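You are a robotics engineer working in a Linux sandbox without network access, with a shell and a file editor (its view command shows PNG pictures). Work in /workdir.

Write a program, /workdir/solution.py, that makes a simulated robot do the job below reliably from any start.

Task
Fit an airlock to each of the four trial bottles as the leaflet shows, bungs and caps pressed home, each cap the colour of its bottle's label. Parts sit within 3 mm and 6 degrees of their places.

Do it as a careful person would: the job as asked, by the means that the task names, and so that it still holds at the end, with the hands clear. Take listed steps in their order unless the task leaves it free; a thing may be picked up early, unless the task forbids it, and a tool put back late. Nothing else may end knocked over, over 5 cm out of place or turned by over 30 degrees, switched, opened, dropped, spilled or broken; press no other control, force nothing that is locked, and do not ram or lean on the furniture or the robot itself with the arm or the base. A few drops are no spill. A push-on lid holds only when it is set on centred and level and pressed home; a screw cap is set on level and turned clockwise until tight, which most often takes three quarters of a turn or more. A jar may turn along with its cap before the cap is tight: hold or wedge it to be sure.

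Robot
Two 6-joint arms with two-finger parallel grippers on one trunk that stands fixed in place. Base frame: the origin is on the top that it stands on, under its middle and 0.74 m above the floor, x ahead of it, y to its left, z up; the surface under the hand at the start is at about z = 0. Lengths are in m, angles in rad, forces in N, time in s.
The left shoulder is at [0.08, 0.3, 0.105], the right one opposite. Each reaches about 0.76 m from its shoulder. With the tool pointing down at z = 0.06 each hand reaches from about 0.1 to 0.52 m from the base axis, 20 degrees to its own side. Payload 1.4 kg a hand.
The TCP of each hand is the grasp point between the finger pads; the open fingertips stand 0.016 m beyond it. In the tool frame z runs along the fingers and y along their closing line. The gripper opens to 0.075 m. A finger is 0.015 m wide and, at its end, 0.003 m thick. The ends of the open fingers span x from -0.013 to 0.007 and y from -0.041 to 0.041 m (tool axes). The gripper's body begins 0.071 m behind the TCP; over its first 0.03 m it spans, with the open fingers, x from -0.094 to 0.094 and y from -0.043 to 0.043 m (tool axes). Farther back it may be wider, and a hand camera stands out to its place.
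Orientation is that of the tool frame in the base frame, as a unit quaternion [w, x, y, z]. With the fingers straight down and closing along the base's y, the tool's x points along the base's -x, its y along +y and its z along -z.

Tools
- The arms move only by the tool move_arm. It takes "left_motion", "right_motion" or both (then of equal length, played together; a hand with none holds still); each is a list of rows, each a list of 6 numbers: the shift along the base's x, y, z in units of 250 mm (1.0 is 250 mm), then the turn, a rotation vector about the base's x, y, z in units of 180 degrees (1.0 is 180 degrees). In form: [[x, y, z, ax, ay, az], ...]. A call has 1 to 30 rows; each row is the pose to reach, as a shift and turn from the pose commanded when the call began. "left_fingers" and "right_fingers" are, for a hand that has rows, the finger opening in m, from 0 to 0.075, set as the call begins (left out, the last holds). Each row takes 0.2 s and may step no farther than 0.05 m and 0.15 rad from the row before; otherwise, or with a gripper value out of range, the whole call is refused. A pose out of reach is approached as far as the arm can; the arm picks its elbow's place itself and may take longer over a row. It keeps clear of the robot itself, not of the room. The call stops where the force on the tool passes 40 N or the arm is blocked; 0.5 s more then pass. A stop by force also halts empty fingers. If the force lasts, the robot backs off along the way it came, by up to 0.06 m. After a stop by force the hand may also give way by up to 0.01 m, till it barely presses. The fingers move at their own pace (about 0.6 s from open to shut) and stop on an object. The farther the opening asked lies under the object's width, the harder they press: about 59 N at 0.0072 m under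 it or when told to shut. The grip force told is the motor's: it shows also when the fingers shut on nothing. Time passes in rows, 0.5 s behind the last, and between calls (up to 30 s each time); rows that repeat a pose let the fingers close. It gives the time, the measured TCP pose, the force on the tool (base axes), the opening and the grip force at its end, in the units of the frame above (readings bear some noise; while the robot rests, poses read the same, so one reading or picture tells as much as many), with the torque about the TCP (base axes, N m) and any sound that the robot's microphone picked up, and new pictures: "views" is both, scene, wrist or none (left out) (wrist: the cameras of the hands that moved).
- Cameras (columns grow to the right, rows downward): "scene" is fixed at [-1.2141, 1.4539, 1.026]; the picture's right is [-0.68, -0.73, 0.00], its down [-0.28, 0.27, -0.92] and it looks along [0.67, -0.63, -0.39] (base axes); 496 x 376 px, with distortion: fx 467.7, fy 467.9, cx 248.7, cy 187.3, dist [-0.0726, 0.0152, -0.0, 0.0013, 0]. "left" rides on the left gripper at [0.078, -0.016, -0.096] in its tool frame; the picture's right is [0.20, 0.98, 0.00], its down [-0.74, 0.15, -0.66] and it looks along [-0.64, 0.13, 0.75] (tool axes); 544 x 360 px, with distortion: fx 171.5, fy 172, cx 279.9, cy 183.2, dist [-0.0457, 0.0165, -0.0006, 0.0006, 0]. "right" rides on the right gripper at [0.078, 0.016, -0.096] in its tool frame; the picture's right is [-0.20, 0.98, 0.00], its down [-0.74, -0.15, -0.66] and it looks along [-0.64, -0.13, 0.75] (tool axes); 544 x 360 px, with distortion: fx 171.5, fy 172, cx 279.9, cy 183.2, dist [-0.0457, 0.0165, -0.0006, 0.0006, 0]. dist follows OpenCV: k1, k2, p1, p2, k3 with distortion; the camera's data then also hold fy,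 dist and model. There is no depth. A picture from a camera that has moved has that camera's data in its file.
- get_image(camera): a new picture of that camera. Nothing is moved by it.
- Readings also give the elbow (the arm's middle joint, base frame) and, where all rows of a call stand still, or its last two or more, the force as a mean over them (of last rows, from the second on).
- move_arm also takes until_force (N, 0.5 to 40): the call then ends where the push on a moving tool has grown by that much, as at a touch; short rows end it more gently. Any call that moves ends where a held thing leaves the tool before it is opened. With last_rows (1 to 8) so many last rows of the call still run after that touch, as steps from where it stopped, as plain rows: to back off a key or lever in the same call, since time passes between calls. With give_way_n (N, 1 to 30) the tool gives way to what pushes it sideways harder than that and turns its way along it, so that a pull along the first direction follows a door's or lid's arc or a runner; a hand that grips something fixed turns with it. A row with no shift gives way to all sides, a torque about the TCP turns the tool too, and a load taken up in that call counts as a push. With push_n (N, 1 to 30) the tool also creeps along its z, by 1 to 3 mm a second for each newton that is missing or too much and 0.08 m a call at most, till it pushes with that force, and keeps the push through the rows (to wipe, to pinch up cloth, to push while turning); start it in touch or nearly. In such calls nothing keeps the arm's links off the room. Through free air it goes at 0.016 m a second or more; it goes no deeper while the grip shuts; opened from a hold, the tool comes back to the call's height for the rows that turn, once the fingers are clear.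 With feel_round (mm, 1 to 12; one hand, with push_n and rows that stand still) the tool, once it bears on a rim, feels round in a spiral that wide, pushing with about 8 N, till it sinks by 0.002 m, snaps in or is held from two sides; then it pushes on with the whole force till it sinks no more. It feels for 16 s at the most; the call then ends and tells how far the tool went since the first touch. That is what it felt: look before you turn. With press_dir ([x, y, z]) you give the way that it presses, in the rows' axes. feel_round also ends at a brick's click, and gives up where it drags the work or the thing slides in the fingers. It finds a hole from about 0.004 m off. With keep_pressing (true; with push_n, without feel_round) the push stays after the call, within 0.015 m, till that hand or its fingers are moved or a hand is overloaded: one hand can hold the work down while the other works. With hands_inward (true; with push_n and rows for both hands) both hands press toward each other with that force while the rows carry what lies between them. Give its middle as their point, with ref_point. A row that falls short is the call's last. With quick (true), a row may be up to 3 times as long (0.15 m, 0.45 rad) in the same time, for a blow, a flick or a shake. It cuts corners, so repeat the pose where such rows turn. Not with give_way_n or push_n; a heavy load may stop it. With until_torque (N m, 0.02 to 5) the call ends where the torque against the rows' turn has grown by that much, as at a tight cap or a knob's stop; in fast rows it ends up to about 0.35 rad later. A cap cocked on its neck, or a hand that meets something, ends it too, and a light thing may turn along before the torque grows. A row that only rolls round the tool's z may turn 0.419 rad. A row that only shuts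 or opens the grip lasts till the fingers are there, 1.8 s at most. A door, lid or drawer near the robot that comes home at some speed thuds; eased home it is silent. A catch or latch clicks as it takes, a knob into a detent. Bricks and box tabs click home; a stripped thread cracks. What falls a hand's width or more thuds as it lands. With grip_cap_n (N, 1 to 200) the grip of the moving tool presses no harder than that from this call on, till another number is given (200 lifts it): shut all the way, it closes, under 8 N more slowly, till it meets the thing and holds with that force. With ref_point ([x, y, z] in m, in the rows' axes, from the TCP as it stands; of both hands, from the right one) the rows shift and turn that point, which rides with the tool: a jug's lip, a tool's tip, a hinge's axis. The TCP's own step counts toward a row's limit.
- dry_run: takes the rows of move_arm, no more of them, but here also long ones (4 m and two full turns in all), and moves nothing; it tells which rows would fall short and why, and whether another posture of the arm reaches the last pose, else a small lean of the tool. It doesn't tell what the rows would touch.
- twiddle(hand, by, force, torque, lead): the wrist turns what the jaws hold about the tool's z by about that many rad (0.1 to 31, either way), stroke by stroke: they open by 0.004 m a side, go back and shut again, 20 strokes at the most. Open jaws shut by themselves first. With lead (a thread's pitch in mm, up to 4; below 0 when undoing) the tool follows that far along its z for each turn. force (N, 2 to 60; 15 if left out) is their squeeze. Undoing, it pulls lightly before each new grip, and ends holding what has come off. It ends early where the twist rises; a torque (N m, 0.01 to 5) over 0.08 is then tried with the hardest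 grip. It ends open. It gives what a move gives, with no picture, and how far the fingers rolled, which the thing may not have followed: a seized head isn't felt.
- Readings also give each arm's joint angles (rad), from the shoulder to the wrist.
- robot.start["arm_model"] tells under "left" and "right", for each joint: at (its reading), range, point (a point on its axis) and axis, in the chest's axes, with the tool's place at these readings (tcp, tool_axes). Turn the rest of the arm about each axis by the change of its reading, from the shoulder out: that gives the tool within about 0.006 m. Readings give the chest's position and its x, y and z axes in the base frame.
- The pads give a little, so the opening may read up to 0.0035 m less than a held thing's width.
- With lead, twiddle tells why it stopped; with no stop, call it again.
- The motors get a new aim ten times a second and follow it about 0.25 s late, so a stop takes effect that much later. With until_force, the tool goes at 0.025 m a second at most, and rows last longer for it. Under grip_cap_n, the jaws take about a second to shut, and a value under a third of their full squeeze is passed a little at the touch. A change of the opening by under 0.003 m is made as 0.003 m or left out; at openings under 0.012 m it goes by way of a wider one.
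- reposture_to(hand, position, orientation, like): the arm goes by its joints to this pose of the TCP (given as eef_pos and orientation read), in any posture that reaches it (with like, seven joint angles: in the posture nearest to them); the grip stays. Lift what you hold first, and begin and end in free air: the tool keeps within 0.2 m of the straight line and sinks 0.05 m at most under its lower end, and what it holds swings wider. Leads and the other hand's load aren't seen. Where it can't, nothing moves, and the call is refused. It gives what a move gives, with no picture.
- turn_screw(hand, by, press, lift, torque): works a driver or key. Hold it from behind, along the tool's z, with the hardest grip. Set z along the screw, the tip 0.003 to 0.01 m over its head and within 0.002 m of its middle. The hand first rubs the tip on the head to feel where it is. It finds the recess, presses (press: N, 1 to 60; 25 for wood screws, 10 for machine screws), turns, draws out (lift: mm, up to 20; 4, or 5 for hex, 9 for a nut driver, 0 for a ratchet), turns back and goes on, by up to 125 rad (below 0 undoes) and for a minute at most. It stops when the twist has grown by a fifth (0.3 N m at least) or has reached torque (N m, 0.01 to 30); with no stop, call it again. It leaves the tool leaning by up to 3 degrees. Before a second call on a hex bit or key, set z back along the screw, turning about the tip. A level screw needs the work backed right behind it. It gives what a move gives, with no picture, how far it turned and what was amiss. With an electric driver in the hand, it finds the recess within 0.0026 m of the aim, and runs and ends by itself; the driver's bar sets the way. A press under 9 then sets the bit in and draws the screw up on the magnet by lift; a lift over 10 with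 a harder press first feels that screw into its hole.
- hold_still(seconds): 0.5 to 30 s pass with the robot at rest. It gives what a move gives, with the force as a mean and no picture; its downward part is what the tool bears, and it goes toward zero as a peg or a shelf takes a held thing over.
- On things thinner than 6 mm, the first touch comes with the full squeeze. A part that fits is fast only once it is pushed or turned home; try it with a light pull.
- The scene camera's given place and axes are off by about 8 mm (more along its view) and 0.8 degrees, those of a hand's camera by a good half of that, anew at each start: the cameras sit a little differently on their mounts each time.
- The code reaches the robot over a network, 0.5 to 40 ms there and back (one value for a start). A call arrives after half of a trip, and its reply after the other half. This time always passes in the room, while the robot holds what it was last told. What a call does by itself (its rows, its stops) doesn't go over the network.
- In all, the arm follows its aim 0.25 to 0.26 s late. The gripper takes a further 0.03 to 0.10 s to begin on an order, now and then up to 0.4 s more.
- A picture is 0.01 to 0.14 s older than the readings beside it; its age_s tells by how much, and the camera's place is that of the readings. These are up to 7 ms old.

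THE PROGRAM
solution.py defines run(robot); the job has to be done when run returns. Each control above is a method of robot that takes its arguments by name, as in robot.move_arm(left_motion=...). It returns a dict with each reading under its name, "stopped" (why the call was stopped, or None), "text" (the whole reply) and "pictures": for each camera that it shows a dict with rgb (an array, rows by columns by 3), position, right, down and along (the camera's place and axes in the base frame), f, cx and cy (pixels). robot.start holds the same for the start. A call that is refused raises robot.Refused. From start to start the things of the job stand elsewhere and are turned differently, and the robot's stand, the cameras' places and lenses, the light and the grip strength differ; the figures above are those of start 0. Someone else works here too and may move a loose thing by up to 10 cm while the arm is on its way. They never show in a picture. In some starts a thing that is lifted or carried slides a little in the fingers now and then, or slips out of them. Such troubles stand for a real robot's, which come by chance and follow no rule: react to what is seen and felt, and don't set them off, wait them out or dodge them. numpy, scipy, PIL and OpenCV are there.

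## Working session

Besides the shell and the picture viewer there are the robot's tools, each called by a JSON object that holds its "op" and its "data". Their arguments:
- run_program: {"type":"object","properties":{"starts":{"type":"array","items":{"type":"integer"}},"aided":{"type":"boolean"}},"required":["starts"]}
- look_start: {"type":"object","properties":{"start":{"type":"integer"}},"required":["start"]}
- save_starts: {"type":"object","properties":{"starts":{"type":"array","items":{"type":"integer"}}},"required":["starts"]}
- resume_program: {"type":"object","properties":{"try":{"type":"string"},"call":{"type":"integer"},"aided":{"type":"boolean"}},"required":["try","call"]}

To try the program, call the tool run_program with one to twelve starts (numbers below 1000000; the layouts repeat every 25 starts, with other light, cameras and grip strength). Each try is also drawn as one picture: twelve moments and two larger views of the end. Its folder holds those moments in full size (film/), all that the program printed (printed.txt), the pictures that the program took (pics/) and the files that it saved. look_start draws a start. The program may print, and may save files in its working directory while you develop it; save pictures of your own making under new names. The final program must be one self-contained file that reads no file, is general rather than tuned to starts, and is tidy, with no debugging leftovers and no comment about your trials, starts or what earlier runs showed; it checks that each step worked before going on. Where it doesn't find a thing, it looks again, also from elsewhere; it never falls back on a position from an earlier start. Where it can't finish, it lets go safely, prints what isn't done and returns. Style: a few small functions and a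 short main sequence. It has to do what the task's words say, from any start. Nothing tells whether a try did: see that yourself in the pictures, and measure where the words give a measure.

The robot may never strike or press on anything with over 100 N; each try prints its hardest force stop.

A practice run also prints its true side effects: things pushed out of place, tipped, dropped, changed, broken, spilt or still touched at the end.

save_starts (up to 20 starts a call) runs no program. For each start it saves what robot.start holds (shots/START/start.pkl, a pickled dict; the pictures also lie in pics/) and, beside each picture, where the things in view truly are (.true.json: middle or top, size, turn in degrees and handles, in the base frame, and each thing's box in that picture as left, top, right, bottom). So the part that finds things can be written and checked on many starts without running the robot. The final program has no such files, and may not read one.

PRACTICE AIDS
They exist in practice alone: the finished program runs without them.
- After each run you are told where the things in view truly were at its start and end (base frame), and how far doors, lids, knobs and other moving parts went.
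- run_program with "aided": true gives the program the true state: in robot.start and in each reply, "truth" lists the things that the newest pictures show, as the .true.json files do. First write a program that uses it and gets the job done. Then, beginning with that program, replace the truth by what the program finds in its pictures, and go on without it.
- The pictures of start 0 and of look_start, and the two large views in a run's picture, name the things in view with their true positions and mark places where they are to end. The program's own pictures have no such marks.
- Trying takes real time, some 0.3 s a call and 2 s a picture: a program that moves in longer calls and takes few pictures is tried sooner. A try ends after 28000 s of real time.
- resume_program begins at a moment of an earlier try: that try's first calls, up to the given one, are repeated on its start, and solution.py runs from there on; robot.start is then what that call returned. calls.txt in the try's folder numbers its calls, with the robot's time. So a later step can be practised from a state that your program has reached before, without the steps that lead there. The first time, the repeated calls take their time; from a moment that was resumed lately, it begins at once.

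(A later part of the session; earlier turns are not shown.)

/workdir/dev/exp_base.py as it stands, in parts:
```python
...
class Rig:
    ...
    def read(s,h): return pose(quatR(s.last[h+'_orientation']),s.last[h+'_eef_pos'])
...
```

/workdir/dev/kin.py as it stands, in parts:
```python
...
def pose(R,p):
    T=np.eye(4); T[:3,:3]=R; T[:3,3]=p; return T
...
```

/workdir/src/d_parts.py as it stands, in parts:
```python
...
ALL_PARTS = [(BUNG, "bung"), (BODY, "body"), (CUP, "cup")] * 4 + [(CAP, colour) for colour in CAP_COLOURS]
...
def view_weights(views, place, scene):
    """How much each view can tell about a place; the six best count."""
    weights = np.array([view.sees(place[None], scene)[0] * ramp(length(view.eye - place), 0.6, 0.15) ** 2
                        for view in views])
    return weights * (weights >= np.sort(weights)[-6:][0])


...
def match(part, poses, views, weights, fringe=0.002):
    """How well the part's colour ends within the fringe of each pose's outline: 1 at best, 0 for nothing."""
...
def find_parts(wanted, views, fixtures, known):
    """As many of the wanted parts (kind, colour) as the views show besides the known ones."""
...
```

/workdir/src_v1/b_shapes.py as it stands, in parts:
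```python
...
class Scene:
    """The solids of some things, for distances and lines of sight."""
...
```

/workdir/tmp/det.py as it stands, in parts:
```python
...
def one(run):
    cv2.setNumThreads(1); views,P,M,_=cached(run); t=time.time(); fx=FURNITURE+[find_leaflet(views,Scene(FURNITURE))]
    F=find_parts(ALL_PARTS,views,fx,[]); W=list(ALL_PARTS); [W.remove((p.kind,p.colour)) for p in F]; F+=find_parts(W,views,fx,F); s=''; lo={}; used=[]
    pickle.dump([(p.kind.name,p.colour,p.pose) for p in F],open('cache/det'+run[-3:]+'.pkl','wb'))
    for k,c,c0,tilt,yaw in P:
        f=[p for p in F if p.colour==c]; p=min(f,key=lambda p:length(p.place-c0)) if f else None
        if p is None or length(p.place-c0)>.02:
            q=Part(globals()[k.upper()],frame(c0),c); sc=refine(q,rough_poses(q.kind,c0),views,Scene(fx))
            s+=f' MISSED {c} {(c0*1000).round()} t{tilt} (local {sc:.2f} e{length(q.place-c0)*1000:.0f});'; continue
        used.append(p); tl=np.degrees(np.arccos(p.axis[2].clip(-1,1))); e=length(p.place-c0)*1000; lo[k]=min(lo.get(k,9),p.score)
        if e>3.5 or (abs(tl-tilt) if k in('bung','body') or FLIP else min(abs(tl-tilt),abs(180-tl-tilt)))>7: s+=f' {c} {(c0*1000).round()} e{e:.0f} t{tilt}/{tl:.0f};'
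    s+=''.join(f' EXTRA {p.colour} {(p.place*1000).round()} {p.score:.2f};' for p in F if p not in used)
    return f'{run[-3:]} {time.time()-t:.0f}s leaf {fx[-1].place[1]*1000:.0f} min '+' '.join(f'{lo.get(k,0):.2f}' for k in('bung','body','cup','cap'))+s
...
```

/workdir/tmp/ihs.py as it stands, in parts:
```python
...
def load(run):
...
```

```bash
cd /workdir; cat > tmp/sc.py <<'E'
import numpy as np,cv2
D=np.load('tmp/bodycol.npy'); I,O=np.log(D[:,:3]),np.log(D[:,3:6]); print(len(D))
f=lambda X:(X[:,0]-X[:,1],X[:,2]-X[:,1],X[:,1])
im=np.full((600,1500,3),255,np.uint8)
def put(k,x,y,xr,yr,col):
    px=((x-xr[0])/(xr[1]-xr[0])*499).astype(int); py=(599-(y-yr[0])/(yr[1]-yr[0])*599).astype(int); ok=(px>=0)&(px<500)&(py>=0)&(py<600); im[py[ok],px[ok]+500*k]=col
for k,(a,b,xr,yr) in enumerate(((0,1,(-.4,.2),(-.2,.5)),(0,2,(-.4,.2),(-1.4,.6)),(1,2,(-.2,.5),(-1.4,.6)))):
    for g in np.arange(-1.4,.7,.1):
        put(k,np.full(900,g),np.linspace(*yr,900),xr,yr,(225,225,225) if abs(g)>.01 else (150,150,150)); put(k,np.linspace(*xr,900),np.full(900,g),xr,yr,(225,225,225) if abs(g)>.01 else (150,150,150))
    put(k,f(O)[a],f(O)[b],xr,yr,(0,0,220)); put(k,f(I)[a],f(I)[b],xr,yr,(220,0,0)); s=D[:,6]==118; put(k,f(I)[a][s],f(I)[b][s],xr,yr,(0,170,0)); im[:,500*k]=0
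cv2.imwrite('tmp/m.png',im)
E
python3 tmp/sc.py
```

```text
22490
```

View /workdir/tmp/m.png

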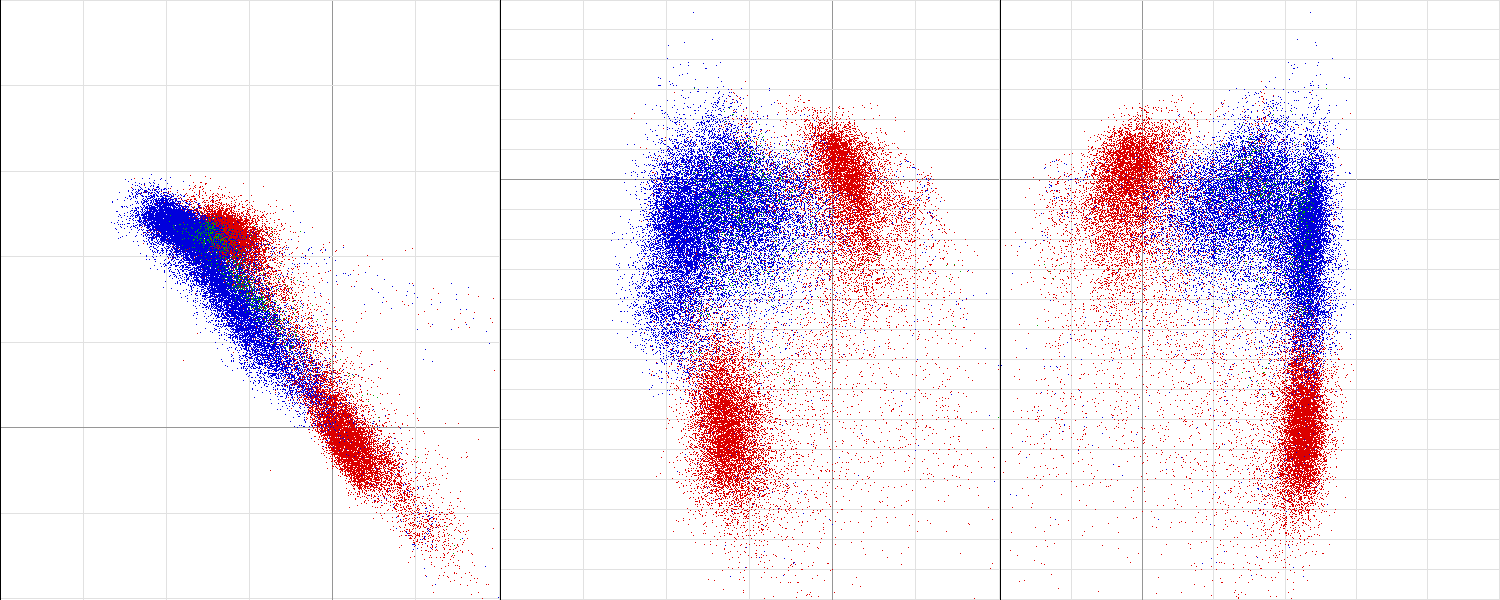

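```bash
cd /workdir; python3 - <<'E'
s=open('tmp/det.py').read()
s=s.replace("F=find_parts(ALL_PARTS","exec(os.environ.get('X',''),globals()); F=find_parts(ALL_PARTS")
s=s.replace("    pickle.dump([(p.kind","    for p in F: p.score=match(p,p.pose[None],views,view_weights(views,p.place,Scene(fx)),.0015)[0]\n    pickle.dump([(p.kind")
open('tmp/det.py','w').write(s)
E
timeout 570 python3 tmp/det.py '*' | cut -c1-260
```

```text
100 11s leaf 0 min 0.68 0.53 0.66 0.52
101 13s leaf 50 min 0.71 0.35 0.47 0.57 MISSED body [ 40. 225.  56.] t0 (local 0.24 e60); cup [ -49. -399.   10.] e6 t89/76; yellow [-158. -136.   17.] e2 t0/9;
103 10s leaf 0 min 0.79 0.53 0.66 0.70
105 10s leaf 0 min 0.71 0.12 0.67 0.62 body [  5. 257.  37.] e7 t56/67;
102 10s leaf 0 min 0.70 0.31 0.65 0.59 cup [ 151. -399.   10.] e5 t89/77;
104 10s leaf 0 min 0.78 0.47 0.49 0.64
106 10s leaf -5 min 0.73 0.44 0.65 0.64
107 10s leaf 0 min 0.41 0.37 0.46 0.51 body [ 66. 352.  26.] e5 t90/90; bung [-96. 244.  25.] e4 t0/0;
108 10s leaf 0 min 0.71 0.35 0.49 0.60 cup [ -28. -373.   28.] e4 t0/180; body [209. 367.  17.] e6 t90/90; red [  40. -365.   17.] e5 t0/0;
109 11s leaf 0 min 0.74 0.54 0.59 0.57
110 10s leaf 0 min 0.57 0.37 0.60 0.48 bung [188. 313.  15.] e2 t74/90;
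111 11s leaf 0 min 0.67 0.42 0.62 0.62 body [155. 480.  17.] e5 t90/90; body [185. 313.  17.] e4 t90/90;
112 11s leaf 0 min 0.63 0.39 0.71 0.65
113 11s leaf 5 min 0.67 0.29 0.55 0.57 body [ 92. 470.  17.] e4 t90/90;
114 11s leaf 0 min 0.69 0.44 0.57 0.53
115 10s leaf -105 min 0.73 0.35 0.54 0.65 body [110. 225.  56.] e4 t0/0; body [221. 332.  17.] e6 t90/90;
116 11s leaf -20 min 0.62 0.41 0.66 0.53
117 11s leaf 15 min 0.72 0.35 0.58 0.57 body [224. 269.  17.] e5 t90/90;
118 15s leaf 0 min 0.70 0.29 0.63 0.72 MISSED body [110. 295.  56.] t0 (local 0.31 e67);
119 11s leaf 0 min 0.57 0.55 0.70 0.56 bung [154. 284.  25.] e8 t0/36;
120 12s leaf 0 min 0.73 0.33 0.52 0.68 body [198. 273.  17.] e4 t90/90; MISSED body [207. 235.  17.] t90 (local 0.29 e45); red [  52. -392.   13.] e4 t17/162; EXTRA body [246. 256.  17.] 0.29;
121 12s leaf 0 min 0.70 0.41 0.57 0.69 body [199. 311.  17.] e4 t90/90;
122 11s leaf 10 min 0.75 0.37 0.42 0.53 cup [-126. -303.   28.] e5 t0/180; cup [  67. -378.   28.] e5 t0/180; cup [ -33. -244.   28.] e5 t0/180; red [  79. -220.   17.] e5 t0/0; yellow [ -95. -359.   17.] e4 t0/0; green [  64. -291.   17.] e4 t0/0; blue [ 149.
123 12s leaf 0 min 0.69 0.42 0.69 0.50
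124 11s leaf 0 min 0.70 0.41 0.70 0.48
```

```bash
cd /workdir && wc -l src/* && cat dev/build.sh
```

```text
  128 src/a_geometry.py
  123 src/b_shapes.py
  213 src/c_vision.py
  217 src/d_parts.py
  191 src/e_arms.py
   46 src/f_routes.py
   26 src/g_survey.py
  102 src/h_grasps.py
  130 src/i_bench.py
  220 src/j_skills.py
   22 src/k_main.py
 1418 total
#!/bin/bash
# usage: build.sh [dev tail files]
cd /workdir; python3 - "$@" <<'P'
import glob,sys
s='\n\n'.join(open(f).read() for f in sorted(glob.glob('src/*_*.py')))
for f in sys.argv[1:]: s+=open(f).read()
open('solution.py','w').write(s); compile(s,'solution.py','exec')
P
```

```bash
cd /workdir && cat src/a_geometry.py src/b_shapes.py src/c_vision.py
```

```text
import itertools
from contextlib import suppress

import cv2
import numpy as np
from scipy.linalg import block_diag
from scipy.spatial.transform import Rotation

# ---------------------------------------------------------------------------- geometry

UP = np.array([0.0, 0.0, 1.0])
RANDOM = np.random.default_rng(0)


def length(v):
    return np.linalg.norm(v, axis=-1)


def unit(v):
    return v / (length(v)[..., None] + 1e-12)


def dot(a, b):
    return np.sum(a * b, axis=-1)


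def turn(vector):
    """Rotation matrices of rotation vectors."""
    vector = np.asarray(vector, float)
    return Rotation.from_rotvec(vector.reshape(-1, 3)).as_matrix().reshape(vector.shape + (3,))


def turn_vector(rotation):
    return Rotation.from_matrix(rotation.reshape(-1, 3, 3)).as_rotvec().reshape(rotation.shape[:-1])


def frame(place, rotation=np.eye(3)):
    """Poses as 4 x 4 matrices. Like all helpers here, it also takes stacks."""
    place = np.asarray(place, float)
    pose = np.zeros(np.broadcast_shapes(place.shape[:-1], rotation.shape[:-2]) + (4, 4))
    pose[..., :3, :3], pose[..., :3, 3], pose[..., 3, 3] = rotation, place, 1
    return pose


def frame_along(place, axis):
    """A pose whose z is the given axis."""
    axis = unit(np.asarray(axis, float))
    x = unit(np.cross(np.where(np.abs(axis[..., 1:2]) < 0.8, [0, 1, 0], [1, 0, 0]), axis))
    return frame(place, np.stack([x, np.cross(axis, x), axis], -1))


def inverse(pose):
    return np.linalg.inv(pose)


def carry(pose, points):
    return points @ pose[..., :3, :3].swapaxes(-1, -2) + pose[..., None, :3, 3]


def nudged(pose, step):
    """The pose shifted by step[:3] and turned about its own origin by step[3:], in outer axes."""
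    step = np.asarray(step, float)
    return frame(pose[..., :3, 3] + step[..., :3], turn(step[..., 3:]) @ pose[..., :3, :3])


def shifted(pose, by):
    return frame(pose[..., :3, 3] + by, pose[..., :3, :3])


def step_between(a, b):
    """The step that nudges pose a to pose b."""
    rotation = b[..., :3, :3] @ a[..., :3, :3].swapaxes(-1, -2)
    return np.concatenate([b[..., :3, 3] - a[..., :3, 3], turn_vector(rotation)], -1)


def hand_rotation(yaw, pitch):
    """Fingers down, then leant forward by pitch, then swung about the vertical by yaw."""
    yaw, pitch = np.asarray(yaw, float)[..., None], np.asarray(pitch, float)[..., None]
    return turn(yaw * UP) @ turn((np.pi - pitch) * [0, 1, 0])


# ---------------------------------------------------------------------------- an arm's links

LINKS = np.array([[0, 0, 0], [0.02, 0, 0.105], [0, 0, 0.264], [-0.06, 0, 0.245], [0, 0, 0.074], [0, 0, 0]])
AXES = np.array([[0, 0, 1], [0, 1, 0], [0, 1, 0], [0, 1, 0], [1, 0, 0], [0, 0, 1]])
TOOL = np.array([0.044, 0, 0.1663])
JOINT_LOW = np.array([-2.2, -1.535, 0.5, -1.535, -1.535, -2.059])
JOINT_HIGH = np.array([2.2, 2.059, 3.054, 1.535, 1.535, 2.059])


def link_frames(joints):
    """The frames of the six links and of the tool, seen from the arm's foot."""
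    frames, pose = [], np.eye(4)
    for i in range(6):
        pose = pose @ frame(LINKS[i], turn(joints[..., i, None] * AXES[i]))
        frames.append(pose)
    return np.stack(frames + [pose @ frame(TOOL)], -3)


def tool_at(joints):
    return link_frames(joints)[..., 6, :, :]


def joints_for(tool):
    """The elbow-up joint angles for tool poses seen from the arm's foot; nan beyond its reach."""
    rotation = tool[..., :3, :3]
    wrist = tool[..., :3, 3] - rotation @ TOOL
    heading = np.arctan2(wrist[..., 1], wrist[..., 0])
    local = turn(-heading[..., None] * UP) @ rotation
    pitch = np.arctan2(local[..., 0, 2], local[..., 2, 2]) % (2 * np.pi)
    side = -np.arcsin(np.clip(local[..., 1, 2], -1, 1))
    roll = np.arctan2(local[..., 1, 0], local[..., 1, 1])
    out = length(wrist[..., :2]) - LINKS[4, 2] * np.sin(pitch) - LINKS[1, 0]
    up = wrist[..., 2] - LINKS[4, 2] * np.cos(pitch) - LINKS[1, 2]
    upper, fore = length(LINKS[2:4])
    cosine = (out ** 2 + up ** 2 - upper ** 2 - fore ** 2) / (2 * upper * fore)
    bend = np.arccos(np.where(np.abs(cosine) < 0.98, cosine, np.nan))
    shoulder = np.arctan2(out, up) - np.arctan2(fore * np.sin(bend), upper + fore * np.cos(bend))
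    elbow = bend - np.arctan2(LINKS[3, 0], LINKS[3, 2])
    return np.stack([heading, shoulder, elbow, pitch - shoulder - elbow, side, roll], -1)


def joint_slack(joints):
    """How far the joints are from a limit, or the wrist from passing over the foot; negative out of reach."""
    leans = np.cumsum(joints[..., 1:4], -1)
    outward = LINKS[1, 0] + np.sin(leans) @ LINKS[2:5, 2] + np.cos(leans) @ LINKS[2:5, 0]
    slack = np.minimum(joints - JOINT_LOW, JOINT_HIGH - joints).min(-1)
    return np.nan_to_num(np.minimum(slack, 4 * (outward - 0.05)), nan=-1)
# ---------------------------------------------------------------------------- shapes


class Shape:
    """Solids (centre, half sizes, round or not) and edge samples (point, direction, two face normals)."""

    def __init__(self, solids, edges):
        self.solids = np.reshape(solids, (-1, 7)).astype(float)
        self.edges = np.reshape(edges, (-1, 4, 3)).astype(float)

    def __add__(self, other):
        return Shape(np.vstack([self.solids, other.solids]), np.vstack([self.edges, other.edges]))


def box(half_x, half_y, bottom, top, x=0.0, y=0.0):
    centre = np.array([x, y, (bottom + top) / 2])
    half, edges = np.array([half_x, half_y, (top - bottom) / 2]), []
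    for i in range(3):
        along, a, b = np.roll(np.eye(3), i, 0)
        steps = np.arange(0.002 - half @ along, half @ along, 0.006)
        edges += [[centre + half * (u + v) + t * along, along, u, v] for u in (a, -a) for v in (b, -b) for t in steps]
    return Shape([*centre, *half, 0], edges)


def cone(bottom, top, bottom_radius, top_radius=None, sides=40):
    top_radius = top_radius or bottom_radius

    def spoke(i):
        return np.array([np.cos(2 * np.pi * i / sides), np.sin(2 * np.pi * i / sides), 0])

    def face(i):
        return unit(spoke(i) * (top - bottom) + UP * (bottom_radius - top_radius))

    edges = []
    for i in range(sides):
        low, high = bottom_radius * spoke(i) + bottom * UP, top_radius * spoke(i) + top * UP
        around = np.cross(UP, spoke(i))
        edges += [[low, around, face(i), -UP], [high, around, face(i), UP]]
        edges += [[low + t * unit(high - low), unit(high - low), face(i - 0.5), face(i + 0.5)]
                  for t in np.arange(0.001, length(high - low), 0.0025 if top_radius > 0.005 else 0.001)]
    radius = (bottom_radius + top_radius) / 2
    return Shape([0, 0, (bottom + top) / 2, radius, radius, (top - bottom) / 2, 1], edges)


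class Thing:
    """A shape at a pose, with the name of the colour that it shows."""

    def __init__(self, shape, pose, colour=None):
        self.shape, self.pose, self.colour = shape, pose, colour

    @property
    def place(self):
        return self.pose[:3, 3]

    @property
    def axis(self):
        return self.pose[:3, 2]

    def contour(self, eye):
        """Where its surface turns away from the eye: points, their directions and outward normals."""
        edges = self.shape.edges @ self.pose[:3, :3].T
        sight = edges[:, 0] + self.place - eye
        on = (dot(edges[:, 2], sight) > 0) != (dot(edges[:, 3], sight) > 0)
        edges, outward = edges[on], unit(np.cross(edges[on, 1], sight[on]))
        return eye + sight[on], edges[:, 1], outward * np.sign(dot(outward, edges[:, 2] + edges[:, 3]))[:, None]


class Scene:
    """The solids of some things, for distances and lines of sight."""

    def __init__(self, things):
        self.inward = inverse(np.concatenate([t.pose @ frame(t.shape.solids[:, :3]) for t in things]))
        solids = np.concatenate([t.shape.solids for t in things])
        self.half, self.round = solids[:, 3:6], solids[:, 6] > 0

    def gaps(self, centres, radii=0.0):
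        """Each ball's distance from the nearest solid: negative for an overlap, 0.03 at the most."""
        flat, radii = centres.reshape(-1, 3), np.broadcast_to(radii, centres.shape[:-1]).ravel()
        nearest = radii + 0.03
        for inward, half, is_round in zip(self.inward, self.half, self.round):
            local = np.abs(inward[:3, :3] @ flat.T + inward[:3, 3:])
            near = np.nonzero((local - half[:, None]).max(0) < nearest)[0]
            beyond = local[:, near].T - half
            if is_round:
                beyond = np.c_[np.hypot(*local[:2, near]) - half[0], beyond[:, 2]]
            gap = length(np.maximum(beyond, 0)) + np.minimum(beyond.max(1), 0)
            nearest[near] = np.minimum(nearest[near], gap)
        return (nearest - radii).reshape(centres.shape[:-1])

    def hides(self, eye, points):
        """Which points lie behind a solid, seen from the eye."""
        start = carry(self.inward, eye[None])
        way, half = carry(self.inward, points) - start + 1e-9, self.half[:, None] - 0.0012
        first, last = (-start - np.sign(way) * half) / way, (-start + np.sign(way) * half) / way
        square = dot(way[..., :2], way[..., :2])
        middle = -dot(start[..., :2], way[..., :2]) / square
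        chord = middle ** 2 - (dot(start[..., :2], start[..., :2]) - half[..., 0] ** 2) / square
        chord = np.sign(chord) * np.sqrt(np.abs(chord))
        first[self.round, :, :2] = (middle - chord)[self.round, :, None]
        last[self.round, :, :2] = (middle + chord)[self.round, :, None]
        return (np.maximum(first.max(-1), 0) < np.minimum(last.min(-1), 1)).any(0)


# ---------------------------------------------------------------------------- the workplace
# Places are in the board's frame: from the middle of the mat, on the table, x away from the robot.

MAT_HALF, MAT_TOP = np.array([0.16, 0.38]), 0.009
BLOCK_HALF, BLOCK_TOP = 0.049, 0.036
NECKS = np.array([[-0.06, y, 0.146] for y in (0.12, 0.04, -0.04, -0.12)])

MAT = Thing(box(*MAT_HALF, 0, MAT_TOP), np.eye(4), "not wood")
RACK = Thing(box(0.046, 0.175, MAT_TOP, 0.021) + box(0.028, 0.175, 0.114, 0.122), frame([-0.06, 0, 0]), "wood")
BLOCK = Thing(box(BLOCK_HALF, BLOCK_HALF, MAT_TOP, BLOCK_TOP), frame([0.075, 0.26, 0]), "wood")
BOTTLE_NECKS = [Thing(cone(-0.021, 0, 0.018), frame(neck), "not wood") for neck in NECKS]
LANDMARKS = [MAT, RACK, BLOCK, *BOTTLE_NECKS]
TABLE = Thing(box(1, 1, -0.2, 0), np.eye(4))
FURNITURE = LANDMARKS + [
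    TABLE,
    *(Thing(cone(-0.125, -0.04, 0.034), frame(neck)) for neck in NECKS),                    # bottles
    *(Thing(cone(0.02, 0.127, 0.007), frame([-0.06, y, 0])) for y in (-0.165, 0.165)),      # the rack's posts
    Thing(box(0.2, 1, 0, 1, x=0.57) + box(1, 0.2, 0, 1, y=-0.85), np.eye(4)),               # walls
]
LEAFLET = Thing(box(0.02, 0.225, 0, 0.305, x=0.02), frame([0.178, 0, 0], turn([0, 0.53, 0])))
# ---------------------------------------------------------------------------- pictures


def ramp(value, low, high):
    return np.clip((value - low) / (high - low), 0, 1)


def pick_pixels(image, pixels):
    pixels = pixels.astype(np.float32).reshape(-1, pixels.shape[-2], 2)
    return cv2.remap(image, pixels, None, cv2.INTER_LINEAR, borderMode=cv2.BORDER_REPLICATE)


class View:
    """A hand camera's picture, with the camera's true pose as far as it is known."""

    def __init__(self, picture, joints, pose, table=None):
        self.image = cv2.GaussianBlur(picture["rgb"].astype(np.float32), (0, 0), 0.7)
        self.focus, self.centre = np.array([picture["f"], picture["fy"]]), np.array([picture["cx"], picture["cy"]])
        self.distortion, self.joints, self.pose = picture["dist"], joints, pose
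        self.free = np.ones(self.image.shape[:2], np.uint8)
        self.maps, self.table_colour = {}, table

    @property
    def eye(self):
        return self.pose[:3, 3]

    def project(self, points):
        local = (points - self.eye) @ self.pose[:3, :3]
        flat = local[..., :2] / np.maximum(local[..., 2:], 1e-3)
        k1, k2, p1, p2, _ = self.distortion
        square = np.minimum(dot(flat, flat), 6)[..., None]
        scale = 1 + k1 * square + k2 * square ** 2 + 2 * (flat @ [p2, p1])[..., None]
        return self.focus * (flat * scale + square * [p2, p1]) + self.centre

    def shows(self, pixels):
        """Which pixels lie in the picture and clear of the camera's own hand."""
        corner = np.array(self.free.shape[::-1]) - 3
        column, row = np.moveaxis(np.clip(pixels, 0, corner).astype(int), -1, 0)
        return ((pixels > 2) & (pixels < corner)).all(-1) & (self.free[row, column] > 0)

    def sees(self, points, scene):
        seen = self.shows(self.project(points))
        seen[seen] = ~scene.hides(self.eye, points[seen])
        return seen

    def likeness(self, colour):
        if colour not in self.maps:
            self.maps[colour] = colour_map(self, colour).astype(np.float32)
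        return self.maps[colour]


def colour_map(view, colour):
    """How much each pixel looks like a material, judged against the colour of the table."""
    if colour in ("wood", "not wood"):
        wood = ramp(view.image[..., 0] - 0.8 * view.image[..., 2], 10, 80)
        return wood if colour == "wood" else 1 - wood
    relative = (view.image + 8) / (view.table_colour + 8)
    red, light, blue = np.moveaxis(np.log(relative), -1, 0)
    red, blue = red - light, blue - light
    crimson = ramp(blue + 0.3 * red, 0.15, 0.27)
    pale = ramp(relative @ [-0.69, 0, 1], 0.33, 0.62) * ramp(blue - red, 0.75, 0.6)
    return {"table": lambda: ramp(blue - red, 0.2, 0.1),
            "bung": lambda: ramp(red + blue, 0.17, 0.35) * ramp(red, 0.1, 0.3) * (1 - crimson),
            "body": lambda: ramp(red, -0.42, -0.32) * (0.6 * ramp(relative @ [-3.15, 2.63, 1.11], 0.55, 1.5)
                                                       + 0.4 * pale * ramp(red, -0.05, -0.22)),
            "cup": lambda: ramp(red, -0.3, -0.16) * ramp(red, 0.2, 0) * (0.8 * pale * ramp(blue - red, 0.05, 0.2)
                                                                         + 0.2 * ramp(light, -0.6, -0.2)),
            "red": lambda: ramp(red + blue, 0.35, 0.55) * crimson,
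            "yellow": lambda: ramp(blue, -0.25, -0.5) * ramp(red, 0.3, 0.15) * ramp(red, -0.4, -0.2),
            "green": lambda: ramp(red, -0.28, -0.45) * ramp(blue, 0.15, 0),
            "blue": lambda: ramp(blue, 0.33, 0.48) * ramp(red, -0.15, -0.3)}[colour]()


def table_colour(views, scene):
    spots = np.mgrid[-0.25:0.3:0.02, -0.56:0.52:0.02, 0:1].reshape(3, -1).T + 0.002 * UP
    spots = spots[(np.abs(spots[:, :2]) > MAT_HALF + 0.02).any(1)]
    return np.median(np.vstack([pick_pixels(view.image, view.project(spots))[0, view.sees(spots, scene)]
                                for view in views]), 0)


def find_leaflet(views, scene):
    """Slide the leaflet along the mat to where it hides the table's wood."""
    across = np.arange(-0.45, 0.45, 0.005)
    points, wood, seen = carry(LEAFLET.pose, np.array([[0, y, z] for z in (0.015, 0.03) for y in across])), 0, 0.01
    for view in views:
        weight = view.sees(points, scene) * (view.eye[2] - points[:, 2] > 0.1)
        wood = wood + weight * pick_pixels(view.likeness("table"), view.project(points))[0]
        seen = seen + weight
    slides = across[np.abs(across) < 0.2]
    covered = np.abs(points[:, 1] - slides[:, None]) < 0.212
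    return Thing(LEAFLET.shape, shifted(LEAFLET.pose, [0, slides[np.argmin(covered @ (wood / seen))], 0]))


def outline(view, thing, scene):
    """The visible points of a thing's outline, their pixels, outward normals and pixel gradients."""
    points, along, outward = thing.contour(view.eye)
    seen = view.sees(points, scene)
    points, along, outward = points[seen], along[seen], outward[seen]
    pixels = view.project(points)
    normals = unit(view.project(points + 1e-4 * along) - pixels) @ [[0, 1], [-1, 0]]
    rate = dot(view.project(points + 1e-4 * outward) - pixels, normals)[:, None] / 1e-4
    return points, pixels, normals * np.sign(rate), outward * np.abs(rate)


def edge_offsets(view, colour, pixels, normals, reach):
    """How far along each normal the colour ends, in pixels, and how clearly. Pale parts may show any edge."""
    steps, pale = np.arange(-reach - 2, reach + 2.1, 0.5), colour in ("body", "cup")
    lines = pixels[:, None] + steps[:, None] * normals[:, None]
    colours = sum(pick_pixels(view.image, lines + normals[:, None] @ [[0, by], [-by, 0]]) for by in (-1.2, 0, 1.2)) / 3
    like = pick_pixels(view.likeness(colour), lines)
    contrast = length(colours[:, 5:-3] - colours[:, 3:-5]) * view.shows(lines[:, 4:-4])
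    fall = like[:, :-8] - like[:, 8:]
    contrast *= 2.5 * ramp(fall, -0.2, 0.1) if pale else ramp(fall, 0, 0.3)
    steps, each = steps[4:-4], np.arange(len(pixels))
    best = np.argmax(np.sqrt(contrast) * np.exp(-0.5 * (steps / reach) ** 2), 1).clip(1, len(steps) - 2)
    best = (best + np.argmax([contrast[each, best + i] for i in (-1, 0, 1)], 0) - 1).clip(1, len(steps) - 2)
    before, peak, after = (contrast[each, best + i] for i in (-1, 0, 1))
    fine = np.clip(0.5 * (before - after) / np.minimum(before - 2 * peak + after, -1e-6), -0.5, 0.5)
    return steps[best] + 0.5 * fine, ramp(peak, 4, 20) * (peak >= np.maximum(before, after))


def edge_evidence(view, things, scene, reach, pivot):
    """Normal equations for the nudge about the pivot that brings the things onto their edges."""
    weight, pull = np.zeros((6, 6)), np.zeros(6)
    for thing in things:
        points, pixels, normals, gradients = outline(view, thing, scene)
        if len(points):
            near = max(1, 0.15 / length(points - view.eye).mean())
            offsets, clarity = edge_offsets(view, thing.colour, pixels, normals, near * reach)
            spread = near * max(0.5, reach / 3)
            slopes = np.c_[gradients, np.cross(points - pivot, gradients)]
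            trust = clarity / (1 + (offsets / spread) ** 2) ** 2 / (3 * (spread / near) ** 2)
            weight, pull = weight + (slopes.T * trust) @ slopes, pull + slopes.T @ (trust * offsets)
    return weight, pull


def softened(weight, pull, spread):
    """The evidence that is left once an independent error of this spread is allowed for."""
    soft = np.linalg.inv(np.eye(6) + weight * spread ** 2)
    return soft @ weight, soft @ pull


# ---------------------------------------------------------------------------- calibration

ERROR_SPREAD = np.repeat([0.02, 0.02, 0.05, 0.05, 0.006, 0.006], 3)     # foot, joint zeros, camera mount
PLAY = np.repeat([0.0005, 0.0015], 3)                                   # what no such error explains


class Calibration:
    """An arm's true foot, joint zeros and camera mount, found from the board's edges in its pictures."""

    def __init__(self, foot, mount):
        self.rough_foot, self.rough_mount = foot, mount
        self.errors, self.records = np.zeros(18), []

    @property
    def foot(self):
        return nudged(self.rough_foot, self.errors[:6])

    @property
    def mount(self):
        return nudged(self.rough_mount, self.errors[12:])

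    def links(self, joints):
        return self.foot @ link_frames(joints + self.errors[6:12])

    def tool(self, joints):
        return self.links(joints)[..., 6, :, :]

    def joints(self, tool):
        return joints_for(inverse(self.foot) @ tool) - self.errors[6:12]

    def camera(self, joints):
        return self.tool(joints) @ self.mount

    def find_board(self, views):
        """Move the origin to where the pictures best show the dark mat on the wooden table."""
        share = np.linspace(-1, 1, 15)
        rim = np.array([[t, side] for t in share for side in (-1, 1)] + [[side, t] for t in share for side in (-1, 1)])
        band = np.pad(np.vstack([rim * (MAT_HALF + 0.025), rim * (MAT_HALF - 0.025)]), [(0, 0), (0, 1)])
        middles = np.mgrid[0.22:0.45:0.01, -0.13:0.135:0.01, 0:1].reshape(3, -1).T
        wood, seen = 0, 0
        for view in views:
            pixels = view.project(middles[:, None] + band)
            shown = view.shows(pixels)
            wood, seen = wood + shown * pick_pixels(view.likeness("wood"), pixels), seen + shown
        outside, inside = np.split((wood - seen * np.sum(wood) / np.sum(seen)) / (seen + 1), 2, axis=1)
        self.rough_foot = shifted(self.rough_foot, -middles[np.argmax((outside - inside).sum(1))])
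        for view in views:
            view.pose = self.camera(view.joints)

    def fit(self, views, marks, scene, reaches, keep=True):
        """Take in the views, narrowing the search for edges step by step, and correct their poses."""
        for reach in reaches:
            evidence = [edge_evidence(view, marks, scene, reach, view.eye) for view in views]
            fresh = [(view.joints, view.pose, *softened(weight, -pull, PLAY))
                     for view, (weight, pull) in zip(views, evidence)]
            self.solve(self.records + fresh)
            for view, (joints, pose, weight, pull) in zip(views, fresh):
                step = step_between(pose, self.camera(joints))
                view.pose = nudged(pose, step + PLAY ** 2 * (pull - weight @ step))
        self.records += fresh * keep

    def solve(self, records):
        joints, poses, weights, pulls = map(np.array, zip(*records))
        errors, steps = self.errors, []
        for change in np.vstack([np.zeros(18), 1e-5 * np.eye(18)]):
            self.errors = errors + change
            steps.append(step_between(poses, self.camera(joints)))
        slopes = np.moveaxis((np.array(steps[1:]) - steps[0]) / 1e-5, 0, 1)
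        weight = (slopes @ weights @ slopes.swapaxes(1, 2)).sum(0) + np.diag(ERROR_SPREAD ** -2)
        pull = (slopes @ (pulls[..., None] - weights @ steps[0][..., None])).sum(0)[:, 0]
        self.errors = errors + np.linalg.solve(weight, pull - errors / ERROR_SPREAD ** 2)
```

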